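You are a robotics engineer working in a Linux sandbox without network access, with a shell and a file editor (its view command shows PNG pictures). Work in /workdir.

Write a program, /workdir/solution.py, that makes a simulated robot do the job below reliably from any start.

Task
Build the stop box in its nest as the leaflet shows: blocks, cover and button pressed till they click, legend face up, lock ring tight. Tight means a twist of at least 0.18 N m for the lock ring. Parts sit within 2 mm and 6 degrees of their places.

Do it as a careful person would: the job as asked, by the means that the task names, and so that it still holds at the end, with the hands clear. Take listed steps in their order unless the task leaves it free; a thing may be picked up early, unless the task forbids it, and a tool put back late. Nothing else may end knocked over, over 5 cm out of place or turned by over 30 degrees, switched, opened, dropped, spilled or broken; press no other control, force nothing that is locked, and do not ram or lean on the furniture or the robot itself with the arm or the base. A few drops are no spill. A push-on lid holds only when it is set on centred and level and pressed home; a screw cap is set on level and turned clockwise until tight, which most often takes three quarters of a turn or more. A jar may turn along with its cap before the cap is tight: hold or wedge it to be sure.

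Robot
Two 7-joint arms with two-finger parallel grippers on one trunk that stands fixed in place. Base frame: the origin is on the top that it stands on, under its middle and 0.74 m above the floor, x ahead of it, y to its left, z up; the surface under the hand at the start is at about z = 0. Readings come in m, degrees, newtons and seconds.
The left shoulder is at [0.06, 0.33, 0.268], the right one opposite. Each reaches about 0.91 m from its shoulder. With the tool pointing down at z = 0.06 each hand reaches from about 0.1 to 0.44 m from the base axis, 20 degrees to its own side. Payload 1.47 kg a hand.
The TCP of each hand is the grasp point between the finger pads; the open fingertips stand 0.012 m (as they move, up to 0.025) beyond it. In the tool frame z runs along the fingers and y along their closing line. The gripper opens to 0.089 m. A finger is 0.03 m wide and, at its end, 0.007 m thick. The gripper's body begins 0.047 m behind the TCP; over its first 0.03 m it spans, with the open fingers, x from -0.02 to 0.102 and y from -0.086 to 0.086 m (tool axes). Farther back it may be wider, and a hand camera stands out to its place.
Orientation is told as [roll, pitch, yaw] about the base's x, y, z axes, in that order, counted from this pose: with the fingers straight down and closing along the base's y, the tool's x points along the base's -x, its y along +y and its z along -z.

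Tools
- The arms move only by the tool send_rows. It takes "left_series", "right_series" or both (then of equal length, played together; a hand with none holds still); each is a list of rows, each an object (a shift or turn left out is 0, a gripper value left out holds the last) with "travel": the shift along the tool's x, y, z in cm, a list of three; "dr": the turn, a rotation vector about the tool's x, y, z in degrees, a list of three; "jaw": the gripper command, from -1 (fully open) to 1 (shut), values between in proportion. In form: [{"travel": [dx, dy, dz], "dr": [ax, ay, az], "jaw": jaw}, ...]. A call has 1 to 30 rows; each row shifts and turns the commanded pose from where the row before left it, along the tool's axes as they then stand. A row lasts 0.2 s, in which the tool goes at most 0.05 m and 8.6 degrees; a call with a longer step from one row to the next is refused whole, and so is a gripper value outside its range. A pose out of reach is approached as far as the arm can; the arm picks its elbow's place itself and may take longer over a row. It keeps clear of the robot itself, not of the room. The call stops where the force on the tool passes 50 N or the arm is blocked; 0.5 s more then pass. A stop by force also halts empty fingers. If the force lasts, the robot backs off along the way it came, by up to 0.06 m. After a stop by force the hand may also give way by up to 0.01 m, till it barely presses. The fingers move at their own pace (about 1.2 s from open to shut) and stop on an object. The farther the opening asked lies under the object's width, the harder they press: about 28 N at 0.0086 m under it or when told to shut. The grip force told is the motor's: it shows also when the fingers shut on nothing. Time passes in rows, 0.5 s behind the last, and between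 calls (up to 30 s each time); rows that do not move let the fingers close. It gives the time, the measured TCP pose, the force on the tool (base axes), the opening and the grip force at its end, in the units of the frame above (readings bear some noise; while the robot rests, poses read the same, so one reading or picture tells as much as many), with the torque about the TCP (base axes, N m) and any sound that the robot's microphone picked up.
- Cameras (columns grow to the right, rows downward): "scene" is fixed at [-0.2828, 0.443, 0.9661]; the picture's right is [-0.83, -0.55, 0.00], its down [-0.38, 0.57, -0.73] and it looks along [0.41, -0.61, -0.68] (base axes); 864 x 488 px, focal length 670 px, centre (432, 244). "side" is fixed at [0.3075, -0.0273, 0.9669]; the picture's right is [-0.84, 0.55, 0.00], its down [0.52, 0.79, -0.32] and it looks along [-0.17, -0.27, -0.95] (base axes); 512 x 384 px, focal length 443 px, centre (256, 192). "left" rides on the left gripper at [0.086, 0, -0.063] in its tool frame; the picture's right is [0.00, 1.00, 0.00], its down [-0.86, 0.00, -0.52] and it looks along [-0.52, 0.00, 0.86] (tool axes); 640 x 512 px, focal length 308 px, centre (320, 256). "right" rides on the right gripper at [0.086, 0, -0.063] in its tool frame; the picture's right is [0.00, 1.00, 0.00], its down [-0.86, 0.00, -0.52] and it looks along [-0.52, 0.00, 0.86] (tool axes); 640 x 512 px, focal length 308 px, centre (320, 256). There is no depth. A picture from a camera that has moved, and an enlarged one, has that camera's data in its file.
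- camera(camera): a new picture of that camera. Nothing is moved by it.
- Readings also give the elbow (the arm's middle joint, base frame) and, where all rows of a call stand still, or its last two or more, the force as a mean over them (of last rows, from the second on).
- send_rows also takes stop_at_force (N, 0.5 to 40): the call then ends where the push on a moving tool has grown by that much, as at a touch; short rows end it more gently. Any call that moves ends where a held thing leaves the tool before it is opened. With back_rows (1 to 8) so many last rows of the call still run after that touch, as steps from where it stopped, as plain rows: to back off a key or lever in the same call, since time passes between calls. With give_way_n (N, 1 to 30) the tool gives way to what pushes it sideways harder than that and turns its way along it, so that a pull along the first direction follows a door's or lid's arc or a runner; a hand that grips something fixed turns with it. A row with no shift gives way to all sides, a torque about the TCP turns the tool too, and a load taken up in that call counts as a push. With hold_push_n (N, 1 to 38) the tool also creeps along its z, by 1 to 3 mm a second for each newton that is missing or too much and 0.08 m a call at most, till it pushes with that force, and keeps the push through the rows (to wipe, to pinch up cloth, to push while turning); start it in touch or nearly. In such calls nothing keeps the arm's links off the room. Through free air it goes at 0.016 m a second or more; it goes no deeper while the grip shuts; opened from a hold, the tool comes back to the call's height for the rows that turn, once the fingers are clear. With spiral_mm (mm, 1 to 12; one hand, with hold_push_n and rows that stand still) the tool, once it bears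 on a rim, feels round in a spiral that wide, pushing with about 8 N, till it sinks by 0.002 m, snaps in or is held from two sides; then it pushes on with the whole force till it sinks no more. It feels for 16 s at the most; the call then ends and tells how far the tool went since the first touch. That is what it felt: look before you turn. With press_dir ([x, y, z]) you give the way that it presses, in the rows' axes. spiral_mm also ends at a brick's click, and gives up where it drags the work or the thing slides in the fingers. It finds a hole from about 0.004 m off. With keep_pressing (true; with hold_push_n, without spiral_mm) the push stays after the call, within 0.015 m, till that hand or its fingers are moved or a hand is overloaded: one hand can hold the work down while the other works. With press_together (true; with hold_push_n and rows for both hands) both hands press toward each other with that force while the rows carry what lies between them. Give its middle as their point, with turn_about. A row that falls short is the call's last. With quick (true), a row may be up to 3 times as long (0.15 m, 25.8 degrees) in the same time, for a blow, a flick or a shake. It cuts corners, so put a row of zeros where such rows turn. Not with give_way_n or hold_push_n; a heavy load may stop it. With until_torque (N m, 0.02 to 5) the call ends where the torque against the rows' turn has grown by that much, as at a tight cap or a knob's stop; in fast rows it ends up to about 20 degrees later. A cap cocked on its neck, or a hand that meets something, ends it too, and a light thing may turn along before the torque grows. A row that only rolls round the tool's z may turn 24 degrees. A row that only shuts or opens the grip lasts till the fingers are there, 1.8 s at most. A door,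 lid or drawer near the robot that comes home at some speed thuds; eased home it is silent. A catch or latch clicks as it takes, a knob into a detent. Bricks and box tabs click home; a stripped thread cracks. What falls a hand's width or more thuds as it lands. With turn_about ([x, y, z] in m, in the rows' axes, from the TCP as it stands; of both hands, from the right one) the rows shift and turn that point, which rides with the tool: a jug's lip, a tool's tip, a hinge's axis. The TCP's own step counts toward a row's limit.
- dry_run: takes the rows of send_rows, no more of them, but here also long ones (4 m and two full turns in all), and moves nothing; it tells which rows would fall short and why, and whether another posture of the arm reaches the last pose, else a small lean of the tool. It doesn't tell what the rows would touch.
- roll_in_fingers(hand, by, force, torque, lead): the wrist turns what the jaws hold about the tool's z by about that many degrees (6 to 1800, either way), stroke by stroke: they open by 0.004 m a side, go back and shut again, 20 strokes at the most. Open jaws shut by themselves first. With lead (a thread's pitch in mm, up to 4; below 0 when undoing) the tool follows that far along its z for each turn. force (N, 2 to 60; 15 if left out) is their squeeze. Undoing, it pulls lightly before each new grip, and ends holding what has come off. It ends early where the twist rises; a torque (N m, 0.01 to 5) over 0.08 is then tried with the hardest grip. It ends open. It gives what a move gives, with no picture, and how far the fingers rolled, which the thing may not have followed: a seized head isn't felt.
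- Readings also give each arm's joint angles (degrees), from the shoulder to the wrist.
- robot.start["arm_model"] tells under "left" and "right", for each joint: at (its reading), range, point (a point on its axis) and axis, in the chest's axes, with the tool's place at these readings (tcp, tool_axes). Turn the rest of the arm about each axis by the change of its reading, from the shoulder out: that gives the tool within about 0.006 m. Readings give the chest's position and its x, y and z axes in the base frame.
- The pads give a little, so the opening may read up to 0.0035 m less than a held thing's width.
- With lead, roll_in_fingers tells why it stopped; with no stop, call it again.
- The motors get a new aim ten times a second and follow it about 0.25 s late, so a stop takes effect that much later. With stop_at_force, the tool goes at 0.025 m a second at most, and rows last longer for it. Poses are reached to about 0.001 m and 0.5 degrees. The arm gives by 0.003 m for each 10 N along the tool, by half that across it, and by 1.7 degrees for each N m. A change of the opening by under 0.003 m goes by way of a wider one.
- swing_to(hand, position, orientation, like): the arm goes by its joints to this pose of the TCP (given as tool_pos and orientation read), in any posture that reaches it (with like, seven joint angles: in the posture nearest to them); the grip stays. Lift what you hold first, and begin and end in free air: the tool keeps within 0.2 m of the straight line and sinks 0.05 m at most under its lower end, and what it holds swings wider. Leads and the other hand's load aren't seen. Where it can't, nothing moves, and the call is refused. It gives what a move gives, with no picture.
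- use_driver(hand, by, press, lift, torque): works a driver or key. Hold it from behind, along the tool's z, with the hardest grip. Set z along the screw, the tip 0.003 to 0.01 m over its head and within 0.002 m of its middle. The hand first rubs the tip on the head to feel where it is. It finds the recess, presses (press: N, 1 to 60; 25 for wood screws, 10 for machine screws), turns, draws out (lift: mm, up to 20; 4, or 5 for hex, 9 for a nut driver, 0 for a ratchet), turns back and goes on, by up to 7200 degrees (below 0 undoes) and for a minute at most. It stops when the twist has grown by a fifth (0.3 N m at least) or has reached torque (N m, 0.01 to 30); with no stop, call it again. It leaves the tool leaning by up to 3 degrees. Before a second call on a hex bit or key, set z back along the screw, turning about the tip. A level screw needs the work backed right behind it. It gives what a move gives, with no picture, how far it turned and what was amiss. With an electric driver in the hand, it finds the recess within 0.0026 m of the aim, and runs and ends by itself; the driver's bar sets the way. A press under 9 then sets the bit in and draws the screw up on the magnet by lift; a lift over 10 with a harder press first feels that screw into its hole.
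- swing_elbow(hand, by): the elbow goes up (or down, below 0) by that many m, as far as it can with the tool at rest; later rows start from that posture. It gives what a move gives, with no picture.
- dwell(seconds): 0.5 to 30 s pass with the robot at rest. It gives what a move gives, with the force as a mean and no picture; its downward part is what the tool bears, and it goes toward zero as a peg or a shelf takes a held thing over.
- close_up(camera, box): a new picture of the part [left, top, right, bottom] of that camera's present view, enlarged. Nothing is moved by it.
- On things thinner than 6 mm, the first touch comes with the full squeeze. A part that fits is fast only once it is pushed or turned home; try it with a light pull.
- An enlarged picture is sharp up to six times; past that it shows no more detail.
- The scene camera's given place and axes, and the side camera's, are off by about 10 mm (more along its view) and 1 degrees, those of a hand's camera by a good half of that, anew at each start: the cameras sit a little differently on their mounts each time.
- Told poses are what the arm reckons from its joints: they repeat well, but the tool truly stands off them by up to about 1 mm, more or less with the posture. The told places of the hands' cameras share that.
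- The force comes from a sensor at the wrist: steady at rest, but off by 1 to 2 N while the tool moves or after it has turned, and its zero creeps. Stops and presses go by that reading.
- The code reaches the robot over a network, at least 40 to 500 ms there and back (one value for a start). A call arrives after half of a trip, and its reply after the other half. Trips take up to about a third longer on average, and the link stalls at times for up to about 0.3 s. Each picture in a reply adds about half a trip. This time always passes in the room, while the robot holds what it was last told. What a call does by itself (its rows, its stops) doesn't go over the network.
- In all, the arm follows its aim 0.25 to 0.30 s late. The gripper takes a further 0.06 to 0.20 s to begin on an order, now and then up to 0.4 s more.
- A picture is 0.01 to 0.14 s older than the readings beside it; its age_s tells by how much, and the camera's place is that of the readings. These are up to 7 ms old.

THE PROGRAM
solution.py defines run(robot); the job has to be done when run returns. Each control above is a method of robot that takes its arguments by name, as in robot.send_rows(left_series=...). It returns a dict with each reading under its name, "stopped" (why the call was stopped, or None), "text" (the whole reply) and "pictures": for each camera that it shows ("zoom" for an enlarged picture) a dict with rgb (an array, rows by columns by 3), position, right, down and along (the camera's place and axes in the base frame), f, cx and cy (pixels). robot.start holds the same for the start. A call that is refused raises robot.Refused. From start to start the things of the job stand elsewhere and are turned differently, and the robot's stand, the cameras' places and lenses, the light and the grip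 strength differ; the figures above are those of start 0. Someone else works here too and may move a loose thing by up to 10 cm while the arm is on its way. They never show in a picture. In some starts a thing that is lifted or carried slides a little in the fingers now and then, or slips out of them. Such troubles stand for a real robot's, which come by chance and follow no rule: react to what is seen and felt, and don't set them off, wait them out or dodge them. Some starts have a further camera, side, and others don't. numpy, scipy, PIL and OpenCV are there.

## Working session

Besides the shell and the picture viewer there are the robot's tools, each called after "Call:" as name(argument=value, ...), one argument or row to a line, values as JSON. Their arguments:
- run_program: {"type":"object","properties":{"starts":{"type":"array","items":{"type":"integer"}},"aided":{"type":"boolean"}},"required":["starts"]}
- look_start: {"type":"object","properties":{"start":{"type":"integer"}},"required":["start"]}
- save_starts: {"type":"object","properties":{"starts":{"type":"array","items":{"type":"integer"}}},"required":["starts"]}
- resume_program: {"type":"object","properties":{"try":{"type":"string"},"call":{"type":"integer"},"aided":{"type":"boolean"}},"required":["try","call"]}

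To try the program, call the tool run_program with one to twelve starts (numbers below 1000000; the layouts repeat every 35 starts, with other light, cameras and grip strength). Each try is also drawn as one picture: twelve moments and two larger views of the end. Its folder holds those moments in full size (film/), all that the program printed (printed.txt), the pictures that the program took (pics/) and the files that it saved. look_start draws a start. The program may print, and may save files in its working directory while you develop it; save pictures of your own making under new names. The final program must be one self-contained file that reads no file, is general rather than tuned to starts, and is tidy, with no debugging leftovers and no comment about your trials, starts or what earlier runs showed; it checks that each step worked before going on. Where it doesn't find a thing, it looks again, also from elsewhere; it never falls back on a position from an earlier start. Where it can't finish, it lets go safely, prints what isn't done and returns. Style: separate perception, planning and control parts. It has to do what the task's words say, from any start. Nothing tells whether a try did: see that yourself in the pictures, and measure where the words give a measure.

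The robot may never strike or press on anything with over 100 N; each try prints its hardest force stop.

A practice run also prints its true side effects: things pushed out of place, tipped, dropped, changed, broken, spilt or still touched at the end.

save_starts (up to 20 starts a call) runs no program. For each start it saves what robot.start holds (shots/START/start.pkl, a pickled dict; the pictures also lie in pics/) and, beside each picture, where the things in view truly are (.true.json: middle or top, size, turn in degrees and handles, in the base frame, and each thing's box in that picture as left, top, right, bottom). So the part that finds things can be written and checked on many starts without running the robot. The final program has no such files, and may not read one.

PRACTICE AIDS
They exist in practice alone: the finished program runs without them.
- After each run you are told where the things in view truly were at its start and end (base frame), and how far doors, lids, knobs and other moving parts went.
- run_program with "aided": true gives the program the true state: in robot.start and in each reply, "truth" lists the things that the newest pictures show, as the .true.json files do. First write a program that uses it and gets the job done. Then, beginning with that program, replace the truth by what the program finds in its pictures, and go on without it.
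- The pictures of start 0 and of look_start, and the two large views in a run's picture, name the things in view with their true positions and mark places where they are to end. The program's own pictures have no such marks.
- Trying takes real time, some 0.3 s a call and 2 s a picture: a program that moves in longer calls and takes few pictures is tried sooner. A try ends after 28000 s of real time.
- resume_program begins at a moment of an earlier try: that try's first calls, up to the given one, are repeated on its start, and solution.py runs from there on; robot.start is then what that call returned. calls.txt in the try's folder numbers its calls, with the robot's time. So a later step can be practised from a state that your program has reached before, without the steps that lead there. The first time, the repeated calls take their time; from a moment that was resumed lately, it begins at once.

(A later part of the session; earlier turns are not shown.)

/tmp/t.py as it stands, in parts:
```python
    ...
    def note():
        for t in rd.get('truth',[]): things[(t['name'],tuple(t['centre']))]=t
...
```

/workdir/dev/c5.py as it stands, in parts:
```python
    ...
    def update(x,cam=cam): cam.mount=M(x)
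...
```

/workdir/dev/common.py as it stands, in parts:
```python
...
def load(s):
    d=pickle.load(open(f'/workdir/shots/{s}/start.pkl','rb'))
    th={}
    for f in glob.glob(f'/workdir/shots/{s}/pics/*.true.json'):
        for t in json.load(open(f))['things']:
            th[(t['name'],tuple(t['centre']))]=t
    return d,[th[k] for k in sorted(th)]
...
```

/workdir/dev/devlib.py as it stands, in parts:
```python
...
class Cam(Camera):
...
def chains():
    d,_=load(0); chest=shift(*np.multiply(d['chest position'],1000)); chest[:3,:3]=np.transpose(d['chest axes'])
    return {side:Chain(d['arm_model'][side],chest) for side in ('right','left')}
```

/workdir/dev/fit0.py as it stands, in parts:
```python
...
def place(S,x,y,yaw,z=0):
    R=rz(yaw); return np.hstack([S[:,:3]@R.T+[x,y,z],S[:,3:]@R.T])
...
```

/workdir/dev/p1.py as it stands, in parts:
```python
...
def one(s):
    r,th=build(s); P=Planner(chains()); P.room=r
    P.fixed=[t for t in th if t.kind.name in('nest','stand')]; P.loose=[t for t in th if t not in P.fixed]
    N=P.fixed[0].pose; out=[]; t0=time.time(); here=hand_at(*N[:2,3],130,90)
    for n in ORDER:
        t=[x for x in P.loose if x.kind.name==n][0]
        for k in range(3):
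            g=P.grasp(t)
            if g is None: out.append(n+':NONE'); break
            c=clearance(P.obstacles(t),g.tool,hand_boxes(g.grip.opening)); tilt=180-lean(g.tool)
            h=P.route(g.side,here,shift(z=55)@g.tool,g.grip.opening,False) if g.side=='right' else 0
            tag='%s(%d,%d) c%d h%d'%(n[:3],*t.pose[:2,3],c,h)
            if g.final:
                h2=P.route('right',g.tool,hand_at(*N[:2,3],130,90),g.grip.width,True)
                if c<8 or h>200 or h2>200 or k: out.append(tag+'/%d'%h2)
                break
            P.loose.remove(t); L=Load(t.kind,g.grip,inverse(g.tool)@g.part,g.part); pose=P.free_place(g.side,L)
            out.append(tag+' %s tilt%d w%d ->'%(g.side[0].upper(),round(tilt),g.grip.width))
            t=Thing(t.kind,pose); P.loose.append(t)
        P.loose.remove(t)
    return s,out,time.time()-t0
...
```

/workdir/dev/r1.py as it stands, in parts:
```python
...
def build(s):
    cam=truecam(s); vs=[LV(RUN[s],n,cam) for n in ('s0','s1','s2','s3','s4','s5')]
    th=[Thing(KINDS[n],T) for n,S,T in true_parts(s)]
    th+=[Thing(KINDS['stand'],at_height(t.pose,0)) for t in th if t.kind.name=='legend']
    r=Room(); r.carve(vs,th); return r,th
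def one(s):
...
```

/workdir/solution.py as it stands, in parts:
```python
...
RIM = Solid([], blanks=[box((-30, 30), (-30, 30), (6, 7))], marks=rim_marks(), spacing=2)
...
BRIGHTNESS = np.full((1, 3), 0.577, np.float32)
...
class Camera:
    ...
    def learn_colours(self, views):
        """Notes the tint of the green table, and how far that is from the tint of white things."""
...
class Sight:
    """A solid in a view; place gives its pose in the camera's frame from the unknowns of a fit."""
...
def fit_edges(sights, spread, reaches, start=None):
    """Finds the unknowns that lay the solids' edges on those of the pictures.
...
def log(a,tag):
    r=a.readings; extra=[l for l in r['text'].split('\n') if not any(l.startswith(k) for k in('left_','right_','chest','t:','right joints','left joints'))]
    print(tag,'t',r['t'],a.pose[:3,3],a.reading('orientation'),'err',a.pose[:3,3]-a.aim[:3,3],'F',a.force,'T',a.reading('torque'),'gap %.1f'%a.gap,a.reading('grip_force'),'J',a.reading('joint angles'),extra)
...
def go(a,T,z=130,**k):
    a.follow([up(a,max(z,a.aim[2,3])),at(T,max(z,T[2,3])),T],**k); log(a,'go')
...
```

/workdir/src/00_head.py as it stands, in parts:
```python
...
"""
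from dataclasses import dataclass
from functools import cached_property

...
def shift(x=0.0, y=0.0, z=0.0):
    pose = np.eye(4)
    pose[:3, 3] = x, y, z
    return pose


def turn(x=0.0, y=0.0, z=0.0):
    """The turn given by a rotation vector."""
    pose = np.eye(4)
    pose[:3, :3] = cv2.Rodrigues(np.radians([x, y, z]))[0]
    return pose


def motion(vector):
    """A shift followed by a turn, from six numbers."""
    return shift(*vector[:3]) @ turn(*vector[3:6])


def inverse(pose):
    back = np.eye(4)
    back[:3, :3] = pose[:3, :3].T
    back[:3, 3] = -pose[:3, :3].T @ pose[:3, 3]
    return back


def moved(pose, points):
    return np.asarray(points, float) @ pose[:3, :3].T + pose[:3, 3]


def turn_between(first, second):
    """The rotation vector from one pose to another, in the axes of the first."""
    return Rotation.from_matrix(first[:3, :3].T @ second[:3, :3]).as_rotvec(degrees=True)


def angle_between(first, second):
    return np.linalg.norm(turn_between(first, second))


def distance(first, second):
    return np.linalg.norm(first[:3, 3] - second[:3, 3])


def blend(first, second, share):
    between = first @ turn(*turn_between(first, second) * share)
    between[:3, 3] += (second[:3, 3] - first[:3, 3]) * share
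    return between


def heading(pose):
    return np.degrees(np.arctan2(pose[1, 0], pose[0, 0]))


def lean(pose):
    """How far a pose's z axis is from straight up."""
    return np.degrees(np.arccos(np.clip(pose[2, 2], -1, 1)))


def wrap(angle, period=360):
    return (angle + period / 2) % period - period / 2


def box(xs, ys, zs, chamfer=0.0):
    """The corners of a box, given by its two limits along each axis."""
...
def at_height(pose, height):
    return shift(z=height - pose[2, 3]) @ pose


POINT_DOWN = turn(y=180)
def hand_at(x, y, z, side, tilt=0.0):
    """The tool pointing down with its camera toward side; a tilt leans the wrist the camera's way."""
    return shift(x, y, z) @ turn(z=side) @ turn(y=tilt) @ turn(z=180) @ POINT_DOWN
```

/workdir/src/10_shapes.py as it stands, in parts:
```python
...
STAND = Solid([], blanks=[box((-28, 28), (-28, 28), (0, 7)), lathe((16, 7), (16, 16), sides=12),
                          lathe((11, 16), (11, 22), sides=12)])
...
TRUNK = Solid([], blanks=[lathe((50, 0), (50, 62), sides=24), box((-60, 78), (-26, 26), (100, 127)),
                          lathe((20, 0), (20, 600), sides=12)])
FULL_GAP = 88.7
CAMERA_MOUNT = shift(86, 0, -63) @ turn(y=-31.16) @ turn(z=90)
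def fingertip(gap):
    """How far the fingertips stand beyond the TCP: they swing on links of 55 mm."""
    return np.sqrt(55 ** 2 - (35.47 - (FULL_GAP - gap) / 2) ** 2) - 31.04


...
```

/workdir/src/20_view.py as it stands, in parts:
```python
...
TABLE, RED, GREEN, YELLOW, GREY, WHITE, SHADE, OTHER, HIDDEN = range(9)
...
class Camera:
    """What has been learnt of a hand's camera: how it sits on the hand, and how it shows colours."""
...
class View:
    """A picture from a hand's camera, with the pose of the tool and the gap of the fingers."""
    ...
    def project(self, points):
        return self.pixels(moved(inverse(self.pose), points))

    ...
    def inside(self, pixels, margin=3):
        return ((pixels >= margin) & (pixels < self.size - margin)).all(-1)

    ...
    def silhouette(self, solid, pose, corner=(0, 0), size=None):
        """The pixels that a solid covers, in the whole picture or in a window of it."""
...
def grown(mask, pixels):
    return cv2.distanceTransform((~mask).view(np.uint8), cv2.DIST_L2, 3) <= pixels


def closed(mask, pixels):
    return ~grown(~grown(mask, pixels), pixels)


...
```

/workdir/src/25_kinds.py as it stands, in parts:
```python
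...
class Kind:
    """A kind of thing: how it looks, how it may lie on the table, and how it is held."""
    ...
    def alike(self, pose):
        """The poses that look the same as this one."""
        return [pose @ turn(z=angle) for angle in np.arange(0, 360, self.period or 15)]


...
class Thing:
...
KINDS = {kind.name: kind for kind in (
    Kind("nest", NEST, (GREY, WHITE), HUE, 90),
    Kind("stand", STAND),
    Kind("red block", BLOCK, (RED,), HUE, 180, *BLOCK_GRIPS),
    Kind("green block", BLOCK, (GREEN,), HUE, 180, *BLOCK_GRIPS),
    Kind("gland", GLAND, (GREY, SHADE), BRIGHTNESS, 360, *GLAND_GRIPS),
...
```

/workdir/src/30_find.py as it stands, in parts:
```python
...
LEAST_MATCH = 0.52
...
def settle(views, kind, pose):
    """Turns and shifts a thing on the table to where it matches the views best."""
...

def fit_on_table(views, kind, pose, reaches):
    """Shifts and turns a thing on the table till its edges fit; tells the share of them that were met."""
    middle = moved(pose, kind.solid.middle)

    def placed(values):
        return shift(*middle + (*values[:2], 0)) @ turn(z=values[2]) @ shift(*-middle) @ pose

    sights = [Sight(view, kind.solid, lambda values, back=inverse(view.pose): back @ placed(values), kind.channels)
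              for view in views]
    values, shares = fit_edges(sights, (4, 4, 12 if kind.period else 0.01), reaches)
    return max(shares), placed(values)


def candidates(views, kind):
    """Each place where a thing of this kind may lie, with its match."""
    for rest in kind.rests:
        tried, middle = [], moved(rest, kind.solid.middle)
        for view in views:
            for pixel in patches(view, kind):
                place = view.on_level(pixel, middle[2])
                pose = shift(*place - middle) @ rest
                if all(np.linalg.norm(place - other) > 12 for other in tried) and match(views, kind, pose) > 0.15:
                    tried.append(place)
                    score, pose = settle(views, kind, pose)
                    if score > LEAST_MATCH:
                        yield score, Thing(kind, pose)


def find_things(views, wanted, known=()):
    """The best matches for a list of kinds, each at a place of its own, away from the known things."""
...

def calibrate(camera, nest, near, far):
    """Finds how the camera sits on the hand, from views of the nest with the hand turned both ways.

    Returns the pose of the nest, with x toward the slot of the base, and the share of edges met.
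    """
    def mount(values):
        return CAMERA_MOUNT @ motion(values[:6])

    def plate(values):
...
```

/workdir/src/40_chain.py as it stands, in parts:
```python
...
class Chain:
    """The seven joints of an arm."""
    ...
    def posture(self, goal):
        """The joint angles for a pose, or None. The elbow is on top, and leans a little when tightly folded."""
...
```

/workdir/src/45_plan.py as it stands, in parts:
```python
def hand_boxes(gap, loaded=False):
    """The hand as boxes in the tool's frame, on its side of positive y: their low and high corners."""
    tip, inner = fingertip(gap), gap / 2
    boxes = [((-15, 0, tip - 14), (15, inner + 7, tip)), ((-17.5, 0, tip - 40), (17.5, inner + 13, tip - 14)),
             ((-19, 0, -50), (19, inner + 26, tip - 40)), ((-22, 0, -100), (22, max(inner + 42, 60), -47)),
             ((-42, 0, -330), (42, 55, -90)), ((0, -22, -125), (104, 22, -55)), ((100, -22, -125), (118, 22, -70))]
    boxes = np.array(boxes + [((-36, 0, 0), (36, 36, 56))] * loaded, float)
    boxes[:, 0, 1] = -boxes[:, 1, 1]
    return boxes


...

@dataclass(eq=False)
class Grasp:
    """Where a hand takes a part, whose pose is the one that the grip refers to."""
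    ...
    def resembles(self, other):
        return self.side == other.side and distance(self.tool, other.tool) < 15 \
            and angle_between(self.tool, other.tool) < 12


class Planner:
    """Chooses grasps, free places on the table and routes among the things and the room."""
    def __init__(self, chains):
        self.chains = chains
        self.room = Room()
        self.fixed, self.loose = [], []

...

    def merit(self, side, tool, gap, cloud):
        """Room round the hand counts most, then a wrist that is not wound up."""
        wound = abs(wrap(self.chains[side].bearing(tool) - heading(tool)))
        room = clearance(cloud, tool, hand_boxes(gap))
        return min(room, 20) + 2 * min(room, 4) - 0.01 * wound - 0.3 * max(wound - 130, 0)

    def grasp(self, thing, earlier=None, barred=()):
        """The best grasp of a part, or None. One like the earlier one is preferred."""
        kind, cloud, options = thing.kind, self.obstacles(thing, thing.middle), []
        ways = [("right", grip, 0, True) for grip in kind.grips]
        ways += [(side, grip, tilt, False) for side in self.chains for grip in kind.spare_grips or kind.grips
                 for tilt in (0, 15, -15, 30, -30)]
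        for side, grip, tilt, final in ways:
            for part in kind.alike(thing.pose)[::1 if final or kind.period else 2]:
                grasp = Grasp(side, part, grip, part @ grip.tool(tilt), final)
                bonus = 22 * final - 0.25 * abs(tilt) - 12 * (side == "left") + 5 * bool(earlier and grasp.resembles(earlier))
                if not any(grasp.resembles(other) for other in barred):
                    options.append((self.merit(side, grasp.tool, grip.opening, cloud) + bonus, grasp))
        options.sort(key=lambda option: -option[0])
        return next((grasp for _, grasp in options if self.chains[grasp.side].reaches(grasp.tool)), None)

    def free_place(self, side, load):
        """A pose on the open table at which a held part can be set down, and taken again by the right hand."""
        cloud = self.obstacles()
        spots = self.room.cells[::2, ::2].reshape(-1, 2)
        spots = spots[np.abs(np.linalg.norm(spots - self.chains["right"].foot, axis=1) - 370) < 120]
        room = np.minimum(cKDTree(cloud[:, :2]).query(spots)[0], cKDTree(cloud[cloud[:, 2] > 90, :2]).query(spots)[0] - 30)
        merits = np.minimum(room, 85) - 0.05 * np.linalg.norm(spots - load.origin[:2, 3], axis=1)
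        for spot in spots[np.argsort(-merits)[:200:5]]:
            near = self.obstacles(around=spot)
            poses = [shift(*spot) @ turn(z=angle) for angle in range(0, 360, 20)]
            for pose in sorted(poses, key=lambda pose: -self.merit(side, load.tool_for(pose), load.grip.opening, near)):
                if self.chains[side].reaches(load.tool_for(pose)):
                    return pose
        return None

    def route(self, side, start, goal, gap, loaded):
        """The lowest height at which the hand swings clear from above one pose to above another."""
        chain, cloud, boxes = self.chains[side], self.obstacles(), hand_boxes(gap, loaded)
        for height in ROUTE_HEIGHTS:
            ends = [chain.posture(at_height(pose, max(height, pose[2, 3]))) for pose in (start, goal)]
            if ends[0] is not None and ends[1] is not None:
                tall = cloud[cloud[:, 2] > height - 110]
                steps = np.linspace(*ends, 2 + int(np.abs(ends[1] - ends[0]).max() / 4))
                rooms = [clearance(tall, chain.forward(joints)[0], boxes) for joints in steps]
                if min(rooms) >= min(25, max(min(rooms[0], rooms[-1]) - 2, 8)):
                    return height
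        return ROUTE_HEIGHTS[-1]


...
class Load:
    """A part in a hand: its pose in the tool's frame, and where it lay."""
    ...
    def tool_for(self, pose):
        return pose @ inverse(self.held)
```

```bash
cd /workdir && df -h . | tail -1; du -sh runs; ls runs/021_start0/pics | head -5; python3 - <<'E'
s=open('/workdir/src/45_plan.py').read()
a=s.index("def hand_boxes"); b=s.index("@dataclass(eq=False)\nclass Grasp")
s=s[:a]+'''def hand_boxes(opening, width=0, loaded=False):
    """The low and high corners of boxes that fill the hand's half of positive y, as it closes on a width."""
    tip, inner, outer = fingertip(width or opening), width / 2, opening / 2
    return np.array([((-15, inner, tip - 18), (15, outer + 7, tip)),
                     ((-17.5, inner, tip - 44), (17.5, outer + 13, tip - 18)),
                     ((-19, -40, -50), (19, outer + 26, tip - 44)),
                     ((-22, -60, -100), (22, max(outer + 42, 60), -47)),
                     ((-42, -55, -330), (42, 55, -90)),
                     ((0, -22, -125), (104, 22, -55)),
                     ((100, -22, -125), (118, 22, -70))] + [((-36, -36, 0), (36, 36, 56))] * loaded, float)


def clearance(cloud, tool, boxes):
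    """How far a cloud of points stays from the hand, up to 40; negative where it reaches in."""
    local = moved(inverse(tool), cloud)
    local[:, 1] = np.abs(local[:, 1])
    local = local[((local > boxes[:, 0].min(0) - 40) & (local < boxes[:, 1].max(0) + 40)).all(1), None]
    outside = np.maximum(boxes[:, 0] - local, local - boxes[:, 1])
    return np.min(np.linalg.norm(np.maximum(outside, 0), axis=2) + np.minimum(outside.max(2), 0), initial=40)


'''+s[b:]
s=s.replace("def merit(self, side, tool, gap, cloud)","def merit(self, side, tool, grip, cloud)").replace("clearance(cloud, tool, hand_boxes(gap))","clearance(cloud, tool, hand_boxes(grip.opening, grip.width))")
s=s.replace("self.merit(side, grasp.tool, grip.opening, cloud)","self.merit(side, grasp.tool, grip, cloud)").replace("load.tool_for(pose), load.grip.opening, near","load.tool_for(pose), load.grip, near")
s=s.replace("22 * final - 0.25 * abs(tilt) - 12 * (side","16 * final - 0.25 * abs(tilt) - 20 * (side").replace("hand_boxes(gap, loaded)","hand_boxes(gap, loaded=loaded)")
s=s.replace('''        spots = self.room.cells[::2, ::2].reshape(-1, 2)
        spots = spots[np.abs(np.linalg.norm(spots - self.chains["right"].foot, axis=1) - 370) < 120]
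''','''        spots = self.room.cells[::2, ::2].reshape(-1, 2)
        reach = np.linalg.norm(spots - self.chains["right"].foot, axis=1)
        spots = spots[(reach > 250) & (reach < 520) & (spots[:, 0] > 180)]
''')
s=s.replace("self.room = Room()","self.room = Room([], [])")
open('/workdir/src/45_plan.py','w').write(s)
E
cat > src/35_room.py <<'E'
class Room:
    """What stands on the table besides the job's things: the space that no picture has shown to be empty."""
    CELL, LEVEL, TALLEST = 8, 12, 300

    def __init__(self, views, things):
        self.cells = np.moveaxis(np.mgrid[-160:800:self.CELL, -880:600:self.CELL], 0, -1).astype(float)
        self.heights = np.full(self.cells.shape[:2], self.TALLEST)
        for view in views:
            self.carve(view, self.clear_pixels(view, things))
        lowest = ndimage.minimum_filter(self.heights, 3)
        layers = [np.insert(self.cells[(lowest <= level) & (level <= self.heights)], 2, level, axis=1)
                  for level in range(self.LEVEL, self.TALLEST + 1, self.LEVEL)]
        self.cloud = np.vstack([TRUNK.cloud, *layers])

    @staticmethod
    def clear_pixels(view, things):
        """Where a view shows the table with its white tape, or a known thing with its shadow."""
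        scale = view.focal / view.pose[2, 3]
        clear = ~closed(view.colours != TABLE, 4)
        for thing in things:
            clear |= grown(view.silhouette(thing.kind.solid, thing.pose), 8 * scale)
        clear |= closed(clear, 18 * scale) & np.isin(view.colours, (WHITE, GREY))
        return closed(clear, 6 * scale) & (view.colours != HIDDEN)

    def carve(self, view, clear):
        for level in range(0, self.TALLEST, self.LEVEL):
            pixels = view.project(np.insert(self.cells, 2, level, axis=2)).round().astype(int)
            empty = view.inside(pixels) & (self.heights > level)
            empty[empty] = clear[pixels[empty][:, 1], pixels[empty][:, 0]]
            self.heights[empty] = level


E
sed -i 's/r=Room(); r.carve(vs,th); return/r=Room(vs,th); return/' dev/r1.py; sed -i 's/hand_boxes(g.grip.opening))/hand_boxes(g.grip.opening,g.grip.width))/' dev/p1.py
cat > src/50_arm.py <<'E'
# ======================================================================================
# Control: one arm with its gripper and camera
# ======================================================================================

class Arm:
    """Speaks to the robot for one arm, and keeps track of the pose that it was last told."""

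    def __init__(self, robot, side, readings):
        self.robot, self.side, self.readings = robot, side, readings
        chest = shift(*np.multiply(robot.start["chest position"], 1000))
        chest[:3, :3] = np.transpose(robot.start["chest axes"])
        self.chain = Chain(robot.start["arm_model"][side], chest)
        self.camera = Camera()
        self.aim = self.pose
        self.sounds = []

    def reading(self, name):
        return self.readings[f"{self.side}_{name}"]

    @property
    def pose(self):
        pose = shift(*np.multiply(self.reading("tool_pos"), 1000))
        pose[:3, :3] = Rotation.from_euler("xyz", self.reading("orientation"), degrees=True).as_matrix()
        return pose @ POINT_DOWN

    @property
    def gap(self):
        return self.reading("finger_gap") * 1000

    @property
    def twist(self):
        """The torque that resists a clockwise turn, seen from above."""
        return self.reading("torque")[2]

    def call(self, control, **arguments):
        reply = getattr(self.robot, control)(**arguments)
        self.readings.update(reply)
        for heard in re.findall(r"^heard: (.*)", reply["text"], re.MULTILINE):
            self.sounds += heard.split(", ")
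        log_call(self, control, arguments, reply)  #D
        return reply

    def send(self, rows, **options):
        return self.call("send_rows", **{f"{self.side}_series": rows}, **options)

    def rows(self, poses, step, swing):
        """Rows that lead from the aim through these poses, each within a step and a swing."""
        rows, here = [], self.aim
        for goal in poses:
            start = here
            count = int(np.ceil(max(distance(here, goal) / step, angle_between(here, goal) / swing, 1e-6)))
            for i in range(count):
                there = blend(start, goal, (i + 1) / count)
                travel, rotation = moved(inverse(here), there[:3, 3]).round(1), turn_between(here, there).round(1)
                rows.append({"travel": (travel / 10).tolist(), "dr": rotation.tolist()})
                here = here @ shift(*travel) @ turn(*rotation)
        return rows

    def follow(self, *poses, step=25.0, swing=8.0, gap=None, **options):
        """Moves through poses in straight lines and tells whether the last one was reached."""
        rows = self.rows(poses, step, swing)
        if gap is not None:
            rows[0]["jaw"] = self.jaw(gap)
        return self.play(rows, **options) and self.arrived(poses[-1])

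    def play(self, rows, **options):
        """Sends any number of rows and tells whether they ran to their end."""
        for first in range(0, len(rows), 30):
            if self.send(rows[first:first + 30], **options)["stopped"]:
                self.aim = self.pose
                return False
        for row in rows:
            self.aim = self.aim @ shift(*np.multiply(row["travel"], 10)) @ turn(*row["dr"])
        return True

    def roll(self, angle, swing, sink=0.0, **options):
        """Turns about the tool's axis, clockwise from above, by a swing to a row; tells whether it got there."""
        row = {"travel": [0, 0, sink / 10], "dr": [0, 0, float(np.copysign(swing, angle))]}
        return self.play([row] * round(abs(angle) / swing), **options)

    def swing(self, pose):
        """Goes to a pose by the joints and tells whether it got there."""
        joints = self.chain.posture(pose)
        if joints is None:
            return False
        angles = Rotation.from_matrix((pose @ POINT_DOWN)[:3, :3]).as_euler("xyz", degrees=True)
        try:
            self.call("swing_to", hand=self.side, position=(pose[:3, 3] / 1000).tolist(),
                      orientation=angles.tolist(), like=joints.tolist())
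        except self.robot.Refused as refusal:
            note("refused", refusal)  #D
            return False
        self.aim = pose
        return self.arrived(pose)

    def arrived(self, pose):
        there = distance(self.pose, pose) < 2.5 and angle_between(self.pose, pose) < 2
        if not there:
            self.aim = self.pose
        return there

    def can_follow(self, pose):
        reply = self.robot.dry_run(**{f"{self.side}_series": self.rows([pose], 1000, 170)})
        if "fall short" in reply["text"]: note(reply["text"])  #D
        return "fall short" not in reply["text"]

    @staticmethod
    def jaw(gap):
        return float(np.clip(1 - 2 * gap / FULL_GAP, -1, 1))

    def set_gap(self, gap):
        self.send([{"jaw": self.jaw(gap)}])

    def look(self, around=None, radius=0.0):
        """A picture from the hand's camera: its whole view, or enlarged round a point."""
        if around is None:
            picture = self.call("camera", camera=self.side)["pictures"][self.side]
        else:
            picture = self.call("close_up", camera=self.side, box=self.frame(around, radius))["pictures"]["zoom"]
        left, _, right = np.linalg.svd(np.column_stack([picture[axis] for axis in ("right", "down", "along")]))
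        tool = self.pose
        tool[:3, :3] = left @ right @ CAMERA_MOUNT[:3, :3].T
        log_view(self, picture, tool)  #D
        return View(picture, tool, self.gap, self.camera)

    def frame(self, point, radius):
        """The box of the camera's view that holds a ball."""
        told = self.robot.start["pictures"][self.side]
        size = np.array(told["rgb"].shape[1::-1])
        x, y, depth = moved(inverse(self.pose @ self.camera.mount), point)
        depth = max(depth, 30.0)
        half = np.minimum(size / size[1] * told["f"] * radius / depth, size / 2)
        middle = np.clip((told["cx"] + told["f"] * x / depth, told["cy"] + told["f"] * y / depth), half, size - half)
        return [int(round(limit)) for limit in (*(middle - half), *(middle + half))]


E
sed -i 's/^from dataclasses import dataclass/import re\nfrom dataclasses import dataclass/' src/00_head.py
cd dev; OMP_NUM_THREADS=1 python3 p1.py 0 1 19 27 31 34; head -c 600 ../runs/021_start0/pics/$(ls ../runs/021_start0/pics | grep json | head -8 | tail -1); head -12 ../runs/021_start0/calls.txt | cut -c1-150
```

```text
/dev/vda        252G  3.1G   79G   4% /
1.4G	runs
000_left.json
000_left.png
000_right.json
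000_right.png
000_scene.json
0 2s red(422,-380) c34 h150 R tilt15 w12 -> red(416,-480) c40 h150/150 | but(166,-233) c40 h150 R tilt15 w39 -> but(272,-192) c40 h150/150
1 3s gre(203,-336) c40 h150 R tilt15 w34 -> gre(224,-528) c40 h150/150 | gla(403,-206) c2 h330/330 | cov(512,-597) c-25 h330/400 | leg(358,-60) c10 h330/400 | rin(379,-465) c12 h260/260
19 2s red(172,-370) c9 h150 R tilt30 w34 -> red(240,-512) c40 h150/150 | rin(466,-446) c19 h260/260 | but(238,-627) c8 h150 R tilt15 w39 -> but(224,-544) c26 h150/150
27 2s gre(103,5) c2 h150/200 | red(-19,169) c13 h0 L tilt15 w34 -> red(192,32) c40 h150/150 | cov(84,-166) c28 h150 R tilt15 w68 -> cov(192,0) c30 h150/150
31 2s gre(54,136) c40 h150 R tilt30 w12 -> gre(288,16) c40 h150/150 | cov(96,-211) c20 h400 R tilt30 w68 -> cov(288,-16) c40 h150/150 | but(187,-354) c25 h150 R tilt30 w39 -> but(208,-16) c40 h150/150
34 2s gre(183,-335) c7 h150 R tilt30 w12 -> gre(336,-512) c40 h150/150 | red(471,-183) c11 h150 R tilt30 w12 -> red(416,48) c26 h260/260 | but(412,-398) c4 h260/260
{"position": [0.2803, 0.4373, 0.4443], "right": [-0.9946, 0.1039, -0.0028], "down": [0.0875, 0.8526, 0.5151], "along": [0.0559, 0.5121, -0.8571], "f": 876.1, "cx": 320.0, "cy": -71.1, "age_s": 0.09}1 1.4 s send_rows
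2 2.4 s send_rows
3 2.4 s camera
4 5.0 s swing_to
5 5.0 s camera
6 5.2 s close_up
7 7.2 s send_rows
8 7.2 s close_up
9 10.7 s swing_to
10 10.8 s camera
11 12.3 s swing_to
12 12.4 s camera
```

```bash
cd /workdir && python3 - <<'E'
s=open('/workdir/src/30_find.py').read()
a=s.index("def fit_on_table"); b=s.index("def candidates")
s=s[:a]+s[b:]
a=s.index("def calibrate")
cal=s[a:]; s=s[:a]
open('/workdir/src/30_find.py','w').write(s)
open('/workdir/src/36_measure.py','w').write('''# ======================================================================================
# Perception: exact poses from close views
# ======================================================================================

'''+cal+'''FIXED = 0.01


def fit_pose(view, kind, pose, spread, reaches, frame=None, screens=()):
    """Moves a thing till its edges fit a view; returns the share of them that were met, and its pose.

    spread is how far it is expected to shift along the axes of a frame and to turn about them.
    """
    frame = shift(*moved(pose, kind.solid.middle)) if frame is None else frame
    back, rest = inverse(view.pose) @ frame, inverse(frame) @ pose
    sight = Sight(view, kind.solid, lambda values: back @ motion(values) @ rest, kind.channels, screens)
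    values, shares = fit_edges([sight], spread, reaches)
    note("fit", kind.name, values, round(shares[0], 2))  #D
    return shares[0], frame @ motion(values) @ rest


def measure_on_table(view, thing):
    """The exact pose of a thing that lies about where it was last seen, or None if it does not."""
    kind = thing.kind
    score, pose = settle([view], kind, thing.pose)
    note("settle", kind.name, round(score, 2), pose[:2, 3] - thing.pose[:2, 3])  #D
    if score < LEAST_MATCH:
        return None
    middle = shift(*moved(pose, kind.solid.middle))
    starts = [pose] + [middle @ turn(z=180) @ inverse(middle) @ pose] * (kind.period == 360)
    spread = (4, 4, FIXED, FIXED, FIXED, 12 if kind.period else FIXED)
    share, pose = max((fit_pose(view, kind, start, spread, (3, 2, 1.2, 0.7, 0.5)) for start in starts),
                      key=lambda pair: pair[0])
    return pose if share > 0.4 else None


def measure_in_hand(view, kind, held):
    """The pose of a held part in the tool's frame; it may have slid and swung between the pads."""
    pads = view.tool @ shift(z=fingertip(view.gap) - 6)
    share, pose = fit_pose(view, kind, view.tool @ held, (2, 0.4, 2, 0.4, 1, 0.4), (2, 1.2, 0.7, 0.4), pads)
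    if share < 0.7:
        wider = fit_pose(view, kind, view.tool @ held, (6, 0.4, 6, 0.4, 10, 0.4), (8, 6, 4, 3, 2, 1.2, 0.7, 0.4), pads)
        share, pose = wider if wider[0] > share + 0.1 else (share, pose)
    return inverse(view.tool) @ pose if share > 0.35 else None


def measure_box(view, landmark, screens):
    """The pose of the box, which has a little play in its nest, from the edges of its rim or its cover."""
    spread = (0.8, 0.8, FIXED, FIXED, FIXED, 0.6)
    share, pose = fit_pose(view, landmark.kind, landmark.pose, spread, (1.2, 0.7, 0.4), screens=screens)
    return pose if share > 0.35 else landmark.pose


def sits_there(view, thing):
    """Whether a view shows a part within 2 mm of its place."""
    spread = (2, 2, 2, FIXED, FIXED, 2 if thing.kind.period else FIXED)
    share, pose = fit_pose(view, thing.kind, thing.pose, spread, (2, 1.2, 0.7, 0.4))
    return share > 0.35 and distance(pose, thing.pose) < 2


''')
s=open('/workdir/src/25_kinds.py').read()
s=s.replace('''    Kind("stand", STAND),
''','''    Kind("stand", STAND),
    Kind("rim", RIM, channels=BRIGHTNESS),
''')
open('/workdir/src/25_kinds.py','w').write(s)
s=open('/workdir/src/45_plan.py').read()
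s=s.replace('''def hand_boxes(''','''STATIONS = [hand_at(x, y, 380, side, tilt) for x, y, side, tilt in (
    (380, -480, -25, -19), (300, -400, -10, -12), (360, -230, 0, 0), (250, -150, 45, -19), (400, -50, 35, -19),
    (340, 60, 20, 0))]
MORE_STATIONS = [hand_at(x, y, 380, side, tilt) for x, y, side, tilt in (
    (200, 120, 70, -19), (340, -520, -20, 0), (200, -520, -60, -19))]
PARKING = {"left": hand_at(290, 523, 380, 40), "right": hand_at(290, -523, 380, -40)}


def hand_boxes(''',1)
open('/workdir/src/45_plan.py','w').write(s)
E
cat > src/60_hands.py <<'E'
# ======================================================================================
# Control: finding, taking and carrying parts
# ======================================================================================

class Unfinished(Exception):
    """The job cannot go on."""


class Mishap(Exception):
    """A step went wrong in a way that allows another try."""


class Hands:
    """Both arms, what is known of the table, and the part that is being carried."""
    HOVER = 55

    def __init__(self, robot):
        readings = dict(robot.start)
        self.arms = {side: Arm(robot, side, readings) for side in ("right", "left")}
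        self.planner = Planner({side: arm.chain for side, arm in self.arms.items()})
        self.arm, self.load = self.arms["right"], None

    def start(self):
        for arm in self.arms.values():
            arm.follow(at_height(arm.aim, max(380, arm.aim[2, 3])), step=40)
        self.arm = self.arms["left"]
        self.use("right")

    def use(self, side):
        """Parks the arm at work if the other one is to take over."""
        if self.arm.side != side:
            if not self.travel(PARKING[self.arm.side]):
                raise Unfinished(f"the {self.arm.side} arm did not get out of the way")
            self.arm = self.arms[side]

    def travel(self, goal, gap=None):
        """Rises, swings over and comes down to a pose; tells whether it got there."""
        arm = self.arm
        height = self.planner.route(arm.side, arm.aim, goal, max(arm.gap, gap or 0), self.load is not None)
        if arm.aim[2, 3] < height - 3:
            arm.follow(at_height(arm.aim, height))
        if gap is not None and abs(arm.gap - gap) > 2:
            arm.set_gap(gap)
        there = arm.swing(at_height(goal, max(height, goal[2, 3])))
        self.check_load()
        if there and goal[2, 3] < height:
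            there = arm.can_follow(goal) and arm.follow(goal)
            self.check_load()
        return there

    def rise(self, by):
        self.arm.follow(shift(z=by) @ self.arm.aim, step=15)

    def views_from(self, stations):
        self.use("right")
        return [self.arm.look() for station in stations if self.travel(station, FULL_GAP)]

    def survey(self, kinds):
        """Finds the nest and the parts and maps the room; returns the pose of the nest."""
        camera, planner = self.arm.camera, self.planner
        views = self.views_from(STATIONS)
        camera.learn_colours(views)
        nest = self.find_nest(views)
        if nest is None:
            views += self.views_from(MORE_STATIONS)
            nest = self.find_nest(views)
        if nest is None:
            raise Unfinished("the nest was not found")
        planner.fixed = [Thing(KINDS["nest"], nest)]
        planner.loose = find_things(views, kinds, planner.fixed)
        if len(planner.loose) < len(kinds):
            views += self.views_from(MORE_STATIONS)
            planner.loose = find_things(views, kinds, planner.fixed)
        planner.fixed += [Thing(KINDS["stand"], shift(*thing.pose[:2, 3]) @ turn(z=heading(nest)))
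                          for thing in planner.loose if thing.pose[2, 3] > 10]
        planner.room = Room(views, planner.fixed + planner.loose)
        log_things(self)  #D
        return nest

    def find_nest(self, views):
        """Looks closely at what seems to be the nest, which also tells how the camera sits on the hand."""
        arm = self.arm
        self.planner.room = Room(views, [])
        for _, nest in sorted(candidates(views, KINDS["nest"]), key=lambda pair: -pair[0]):
            arm.camera.mount, pose, near = CAMERA_MOUNT, nest.pose, []
            side = arm.chain.bearing(pose) + wrap(heading(pose) - arm.chain.bearing(pose), 90)
            for height, radius, sides in ((200, 85, (side - 90, side + 90)), (62, 70, (side + 90, side - 90))):
                for side_now in sides:
                    if self.travel(hand_at(*pose[:2, 3], height, side_now), FULL_GAP):
                        near.append(arm.look(moved(pose, (0, 0, 15)), radius))
                pose, share = calibrate(arm.camera, pose, near, views)
                note("calibrate", share, vec(pose), arm.camera.debug)  #D
                if share < 0.5 or len(near) < 2:
                    break
                self.planner.room = Room(views, [Thing(nest.kind, pose)])
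            else:
                arm.camera.calibrated = True
                return pose
        return None

    def search(self, kind, near):
        """Looks for a part that is not where it was, first from the stations nearest to a pose."""
        known, views = self.planner.fixed + self.planner.loose, []
        for station in sorted(STATIONS + MORE_STATIONS, key=lambda station: distance(station, near)):
            views += self.views_from([station])
            found = find_things(views, [kind], known) if len(views) > 1 else []
            if found:
                self.planner.loose += found
                log_things(self)  #D
                return found[0]
        raise Unfinished(f"the {kind.name} was not found")

    def inspect(self, thing):
        """Looks at a part from above. If it has gone, it is sought, and the result is False."""
        arm = self.arm
        view = arm.look(thing.middle, thing.kind.solid.radius + 22)
        if arm.camera.calibrated:
            pose = measure_on_table(view, thing)
        else:
            arm.camera.learn_colours([arm.look()])
            score, pose = settle([view], thing.kind, thing.pose)
            pose = thing.pose if score > LEAST_MATCH and distance(pose, thing.pose) < 15 else None
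        if pose is None:
            self.planner.loose.remove(thing)
            self.search(thing.kind, thing.pose)
            return False
        thing.pose = pose
        log_truth(self, thing.kind, pose)  #D
        return True

    def fetch(self, kind):
        """Takes a part upright into the right hand. One that lies awkwardly is first moved to the open table."""
        barred = []
        for _ in range(12):
            thing = next((thing for thing in self.planner.loose if thing.kind is kind), None) \
                or self.search(kind, self.arm.aim)
            grasp = self.approach(thing, barred)
            if grasp and self.take(thing, grasp):
                if grasp.final:
                    return self.load
                self.put_aside()
            elif grasp:
                barred.append(grasp)
        raise Unfinished(f"the {kind.name} could not be taken")

    def approach(self, thing, barred):
        """Brings a hand over a part and returns the grasp that suits it as seen from there, or None."""
        grasp = None
        for _ in range(8):
            earlier, grasp = grasp, self.planner.grasp(thing, grasp, barred)
            if grasp is None:
                raise Unfinished(f"the {thing.kind.name} is out of reach")
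            if earlier and grasp.resembles(earlier):
                return grasp
            note("GRASP", thing.kind.name, grasp.side, vec(thing.pose), "tilt %.0f" % (180 - lean(grasp.tool)), grasp.grip.width, grasp.final)  #D
            self.use(grasp.side)
            if not (self.travel(shift(z=self.HOVER) @ grasp.tool, grasp.grip.opening) and self.arm.can_follow(grasp.tool)):
                barred.append(grasp)
                grasp = None
            elif not self.inspect(thing):
                return None
        return grasp

    def take(self, thing, grasp):
        """Comes down on a part, grips and lifts it; tells whether the fingers found it."""
        arm, grip = self.arm, grasp.grip
        arm.follow(at_height(grasp.tool, arm.aim[2, 3]), gap=grip.opening)
        if arm.follow(grasp.tool, step=5, stop_at_force=5):
            arm.set_gap(0)
            if abs(arm.gap - grip.width) < 3.2:
                self.planner.loose.remove(thing)
                self.load = Load(thing.kind, grip, inverse(grasp.tool) @ grasp.part, grasp.part)
            else:
                arm.set_gap(grip.opening)
        self.rise(self.HOVER)
        self.check_load()
        return self.load is not None

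    def check_load(self):
        if self.load and self.arm.gap < self.load.grip.width - 5:
            kind, self.load = self.load.kind, None
            note("SLIPPED", kind.name)  #D
            self.search(kind, self.arm.aim)
            raise Mishap(f"the {kind.name} slipped out of the fingers")

    def release(self, gap):
        self.arm.set_gap(gap)
        self.load = None

    def put_aside(self):
        """Sets the carried part down on the open table."""
        arm, load = self.arm, self.load
        pose = self.planner.free_place(arm.side, load)
        if pose is None or not self.travel(shift(z=30) @ load.tool_for(pose)):
            raise Unfinished(f"there is no place to set the {load.kind.name} down")
        arm.follow(shift(z=12) @ load.tool_for(pose), step=5, stop_at_force=4)
        arm.follow(shift(z=-6) @ load.tool_for(pose), step=2, stop_at_force=3)
        self.check_load()
        self.release(load.grip.opening)
        self.planner.loose.insert(0, Thing(load.kind, pose))
        self.rise(self.HOVER)

    def withdraw(self):
        """Leaves the hands empty and clear of everything."""
        try:
            if self.load:
                self.put_aside()
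        except (Unfinished, Mishap) as trouble:
            print(trouble)
        self.arm.follow(at_height(self.arm.aim, max(260, self.arm.aim[2, 3])))


E
cat > src/70_job.py <<'E'
# ======================================================================================
# Control: the steps of the leaflet
# ======================================================================================

def round_about(*radii):
    """Offsets to try one after another: the middle, then rings round it."""
    return [(0, 0)] + [(radius * np.cos(angle), radius * np.sin(angle))
                       for radius in radii for angle in np.radians([0, 180, 60, 240, 120, 300])]


class Assembly:
    """Fits the parts one by one. Seats are poses in the frame of the box."""
    POCKETS = -16.2, 0, 16.2
    TIGHT = 0.25  # N m

    def __init__(self, hands, nest):
        self.hands, self.arm = hands, hands.arms["right"]
        self.box = nest
        self.landmark = Thing(KINDS["rim"], np.eye(4))
        self.clicks_due = 0
        self.presses = []

    def steps(self):
        """The parts in their order, each with what fits it."""
        blocks = [(name, partial(self.fit_block, pocket=pocket))
                  for name, pocket in zip(("red block", "green block", "red block"), self.POCKETS)]
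        return blocks + [("gland", self.fit_gland), ("cover", self.fit_cover), ("legend", self.fit_legend),
                         ("ring", self.fit_ring), ("button", self.fit_button)]

    def outward(self, kind, seat):
        """Of the seats that look alike, the one that turns the hand's camera away from the arm."""
        bearing = self.arm.chain.bearing(self.box)
        return min(kind.alike(seat), key=lambda seat: abs(wrap(heading(self.box @ seat) - bearing)))

    def aim_at(self, seat, clear):
        """Holds the part a clear height over its seat, and finds from a picture where the tool has to go."""
        hands, arm, load = self.hands, self.arm, self.hands.load
        if not hands.travel(shift(z=clear + 15) @ load.tool_for(self.box @ seat)):
            raise Mishap("the hand did not get over the box")
        arm.follow(shift(z=clear) @ load.tool_for(self.box @ seat), step=5, stop_at_force=4)
        hands.check_load()
        view = arm.look(moved(self.box @ seat, (0, 0, 0.5 * clear + load.kind.solid.middle[2])), 58)
        held = measure_in_hand(view, load.kind, load.held)
        if held is None:
            raise Mishap(f"the {load.kind.name} does not sit in the fingers as it should")
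        load.held = held
        screens = [(thing.kind.solid, thing.pose) for thing in hands.planner.fixed if thing.kind.grips]
        screens = [screen for screen in screens if screen[0] is not self.landmark.kind.solid]
        landmark = Thing(self.landmark.kind, self.box @ self.landmark.pose)
        self.box = measure_box(view, landmark, screens + [(load.kind.solid, view.tool @ held)]) @ inverse(self.landmark.pose)
        log_truth(hands, load.kind, view.tool @ held)  #D
        return load.tool_for(self.box @ seat)

    def insert(self, seat, clear, offsets, short_by, beyond=2.0):
        """Lowers the part onto its seat. Where it catches on an edge, it is tried a little beside."""
        arm, tool = self.arm, self.aim_at(seat, clear)
        for offset in offsets:
            goal = self.box @ shift(*offset) @ inverse(self.box) @ tool
            arm.follow(at_height(goal, arm.aim[2, 3]))
            arm.follow(shift(z=-beyond) @ goal, step=2, stop_at_force=3)
            self.hands.check_load()
            note("insert", offset, "short by %.1f" % (arm.pose[2, 3] - tool[2, 3]))  #D
            if arm.pose[2, 3] < tool[2, 3] + short_by:
                return
            self.hands.rise(3)
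        raise Mishap(f"the {self.hands.load.kind.name} did not go in")

    def let_go(self, seat, gap, rise):
        kind = self.hands.load.kind
        self.hands.release(gap)
        self.hands.rise(rise)
        self.hands.planner.fixed.append(Thing(kind, self.box @ seat))

    def check_last_part(self):
        thing = self.hands.planner.fixed[-1]
        view = self.arm.look(thing.middle, 50)
        log_truth(self.hands, thing.kind, thing.pose)  #D
        if not sits_there(view, thing):
            note("NOT SEATED", thing.kind.name)  #D

    def all_clicked(self):
        return self.arm.sounds.count("snap") - self.arm.sounds.count("pop") >= self.clicks_due

    def click_home(self, tips, gap):
        """Presses on the last part till it has clicked, and on earlier ones if one of them has sprung out."""
        self.clicks_due += 1
        self.presses.append((tips, gap))
        self.press_till_clicked()

    def press_till_clicked(self):
        for forces in ((2, 3, 3, 4, 4, 6, 8), (4, 8, 12, 16, 22)):
            for tips, gap in reversed(self.presses):
                if not self.all_clicked():
                    self.press(self.box @ tips @ shift(z=-fingertip(gap) - 1), gap, forces)
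        if not self.all_clicked():
            raise Unfinished("a part does not click home")

    def press(self, touch, gap, forces):
        hands, arm, above = self.hands, self.arm, shift(z=10) @ touch
        if distance(arm.aim, above) > 45 or angle_between(arm.aim, above) > 15:
            hands.travel(shift(z=25) @ touch, gap)
        arm.set_gap(gap)
        arm.follow(at_height(above, arm.aim[2, 3]), shift(z=5) @ touch, step=10)
        for force in forces:
            arm.follow(shift(z=-12) @ touch, step=1, stop_at_force=force)
            note("press", force, "at %.1f" % (arm.pose[2, 3] - touch[2, 3]))  #D
            if self.all_clicked():
                break
        hands.rise(30)

    def fit_block(self, kind, pocket):
        seat = shift(pocket, 0, 10)
        self.hands.fetch(kind)
        self.insert(seat, 48, round_about(0.8, 1.6), short_by=3)
        self.let_go(seat, 44, 22)
        self.click_home(seat @ hand_at(7, 0, 41, 0), 14)
        self.check_last_part()

    def fit_gland(self, kind):
        seat = shift(32.5, 0, 14.5)
        self.hands.fetch(kind)
        self.insert(seat, 44, round_about(0.6, 1.2, 1.8), short_by=2.5)
        self.let_go(seat, 38, 55)
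        self.check_last_part()

    def fit_cover(self, kind):
        seat = self.outward(kind, shift(z=29))
        self.hands.fetch(kind)
        self.insert(seat, 30, round_about(0.8, 1.6), short_by=2.5)
        self.let_go(seat, 84, 55)
        self.landmark, self.presses = Thing(kind, seat), []
        self.click_home(self.outward(kind, turn(z=45)) @ hand_at(0, 0, 62, 0), 62)
        self.check_last_part()

    def fit_legend(self, kind):
        load = self.hands.fetch(kind)
        seat = shift(z=62) @ turn(z=heading(load.origin) - heading(self.box))
        self.insert(seat, 34, round_about(0.8, 1.6), short_by=5)
        self.let_go(seat, 70, 55)
        self.check_last_part()

    def fit_ring(self, kind):
        seat = self.outward(kind, shift(z=74))
        self.hands.fetch(kind)
        self.insert(seat, 24, round_about(0.8, 1.6), short_by=1.5, beyond=4)
        self.let_go(at_height(seat, 65), 44, 30)
        self.screw_ring()
        self.press_till_clicked()
        self.check_last_part()

    def round_ring(self, height, wrist):
        """Brings the open fingers round the ring, with the wrist joint at about that angle."""
        tool = hand_at(*self.box[:2, 3], height + fingertip(33), self.arm.chain.bearing(self.box) - wrist)
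        if not (self.hands.travel(shift(z=25) @ tool, 44) and self.arm.follow(tool, step=5, stop_at_force=5)):
            raise Unfinished("the fingers did not get round the ring")

    def screw_ring(self):
        """Runs the ring down its thread in light strokes, then tightens it."""
        arm, height = self.arm, 77.0
        self.round_ring(height, -108)
        for stroke in range(16):
            start = arm.aim
            arm.set_gap(29)
            free = arm.roll(216, 24, sink=0.1, until_torque=0.08)
            height = max(height - 0.9, 68.5)
            arm.set_gap(44)
            if not free or stroke > 11:
                self.round_ring(height, 0)
                if self.tighten():
                    self.hands.rise(50)
                    return
                self.round_ring(height, -108)
            else:
                arm.roll(-216, 24)
                arm.follow(at_height(start, height + fingertip(33)))
        raise Unfinished("the lock ring did not get tight")

    def tighten(self):
        """Turns the ring slowly with the hardest grip; tells whether the twist rose enough."""
        arm = self.arm
        slack = arm.twist
        arm.set_gap(0)
        arm.roll(45, 1.5, until_torque=0.18)
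        for _ in range(10):
            if not 0.1 < arm.twist - slack < self.TIGHT:
                break
            arm.roll(2, 1)
        twist = arm.twist
        arm.set_gap(44)
        note("tighten", slack, twist, arm.twist)  #D
        return twist - (slack + arm.twist) / 2 > 0.21

    def fit_button(self, kind):
        seat = self.outward(kind, shift(z=78))
        self.hands.fetch(kind)
        self.insert(shift(z=4) @ seat, 22, round_about(0.7, 1.4), short_by=3, beyond=0)
        self.let_go(seat, 52, 30)
        self.click_home(seat @ hand_at(0, 0, 29, 0), 0)
        self.check_last_part()


def run(robot):
    hands = Hands(robot)
    left_to_do = ["red block", "green block", "red block", "gland", "cover", "legend", "ring", "button"]
    try:
        hands.start()
        assembly = Assembly(hands, hands.survey([KINDS[name] for name in left_to_do]))
        for name, fit in assembly.steps():
            for _ in range(5):
                try:
                    note("STEP", name)  #D
                    fit(KINDS[name])
                    break
                except Mishap as mishap:
                    print(mishap)
                    if hands.load:
                        hands.put_aside()
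            else:
                raise Unfinished(f"the {name} could not be fitted")
            left_to_do.remove(name)
    except (Unfinished, Mishap) as trouble:
        print(f"Stopped: {trouble}. Not done: {', '.join(left_to_do)}.")
    hands.withdraw()
E
sed -i 's/from functools import cached_property/from functools import cached_property, partial/' src/00_head.py
cat > dev/log.py <<'E'


import pickle, time, traceback
np.set_printoptions(precision=2, suppress=True, linewidth=200)
LOG = open("log.txt", "w"); VIEWS = []; T0 = time.time()
def vec(T): return np.r_[T[:3, 3], heading(T)]
def note(*words): print(*words, file=LOG, flush=True)
def log_call(arm, control, arguments, reply):
    if control in ("camera", "close_up"): return
    extra = [l[:110] for l in reply["text"].split("\n") if l.startswith(("heard", "stopped"))]
    rows = arguments.get(arm.side + "_series", [])
    note("   ", reply["t"], arm.side[0], control[:5], len(rows), vec(arm.pose), "F", np.array(arm.reading("contact_force")), "tz", arm.twist,
         "gap %.1f" % arm.gap, arm.reading("grip_force"), "J", np.round(arm.reading("joint angles")).astype(int)[[1, 2, 3, 6]], *extra)
def log_view(arm, picture, tool):
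    note("view", len(VIEWS))
    VIEWS.append(dict(f=picture["f"], cx=picture["cx"], cy=picture["cy"], tool=tool, gap=arm.gap, side=arm.side, mount=arm.camera.mount,
                      tint=(arm.camera.table_tint, arm.camera.contrast), truth=arm.readings.get("truth")))
    pickle.dump(VIEWS, open("views.pkl", "wb"))
def log_things(hands):
    for t in hands.planner.loose: note("thing", t.kind.name, vec(t.pose), round(getattr(t, "score", 0), 2))
def log_truth(hands, kind, pose):
    key = {"red block": "red contact", "green block": "green contact", "cover": "box cover", "ring": "lock ring"}.get(kind.name, kind.name)
    c = moved(pose, kind.solid.middle); VIEWS[-1].setdefault("items", []).append((kind.name, pose)); pickle.dump(VIEWS, open("views.pkl", "wb"))
    ts = [t for t in hands.arm.readings.get("truth") or [] if key in t["name"]]
    if ts:
        t = min(ts, key=lambda t: np.linalg.norm(np.multiply(t["centre"], 1000) - c))
        note("truth", kind.name, "err", c - np.multiply(t["centre"], 1000), "yaw %.1f" % wrap(heading(pose) - t["yaw"], kind.period or 360), "tilt", t["tilt"], "lean %.1f" % lean(pose), t["foot_top_z"])
_run = run
def run(robot):
    try: _run(robot)
    except Exception: note(traceback.format_exc()); raise
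    finally: note("real time %.0f" % (time.time() - T0))
E
cat > dev/build.sh <<'E'
#!/bin/bash
# build.sh [final | tail.py]
cd /workdir
if [ "$1" = final ]; then cat src/[0-9]*.py | grep -v '  #D$' > solution.py; else cat src/[0-9]*.py dev/log.py $1 > solution.py; fi
python3 -m py_compile solution.py
E
cat >> dev/devlib.py <<'E'
def note(*a):
    if VERBOSE: print(*a)
VERBOSE=False
def run_views(run):
    """Views of a logged run, by index."""
    d=glob.glob(f'/workdir/runs/{run}*')[0]; V=pickle.load(open(d+'/views.pkl','rb'))
    files=[f for f in sorted(glob.glob(d+'/pics/*.png')) if not os.path.basename(f).startswith('000')]
    def get(i,mount=None):
        v=V[i]; cam=Cam(V[-1]['mount'] if mount is None and v['side']=='right' else mount)
        cam.table_tint,cam.contrast=next((x['tint'] for x in V[::-1] if x['side']==v['side']))
        w=View(dict(v,rgb=cv2.imread(files[i])[...,::-1].copy()),v['tool'],v['gap'],cam); w.info=v; return w
    return V,get
E
dev/build.sh
```

```text
(no output)
```

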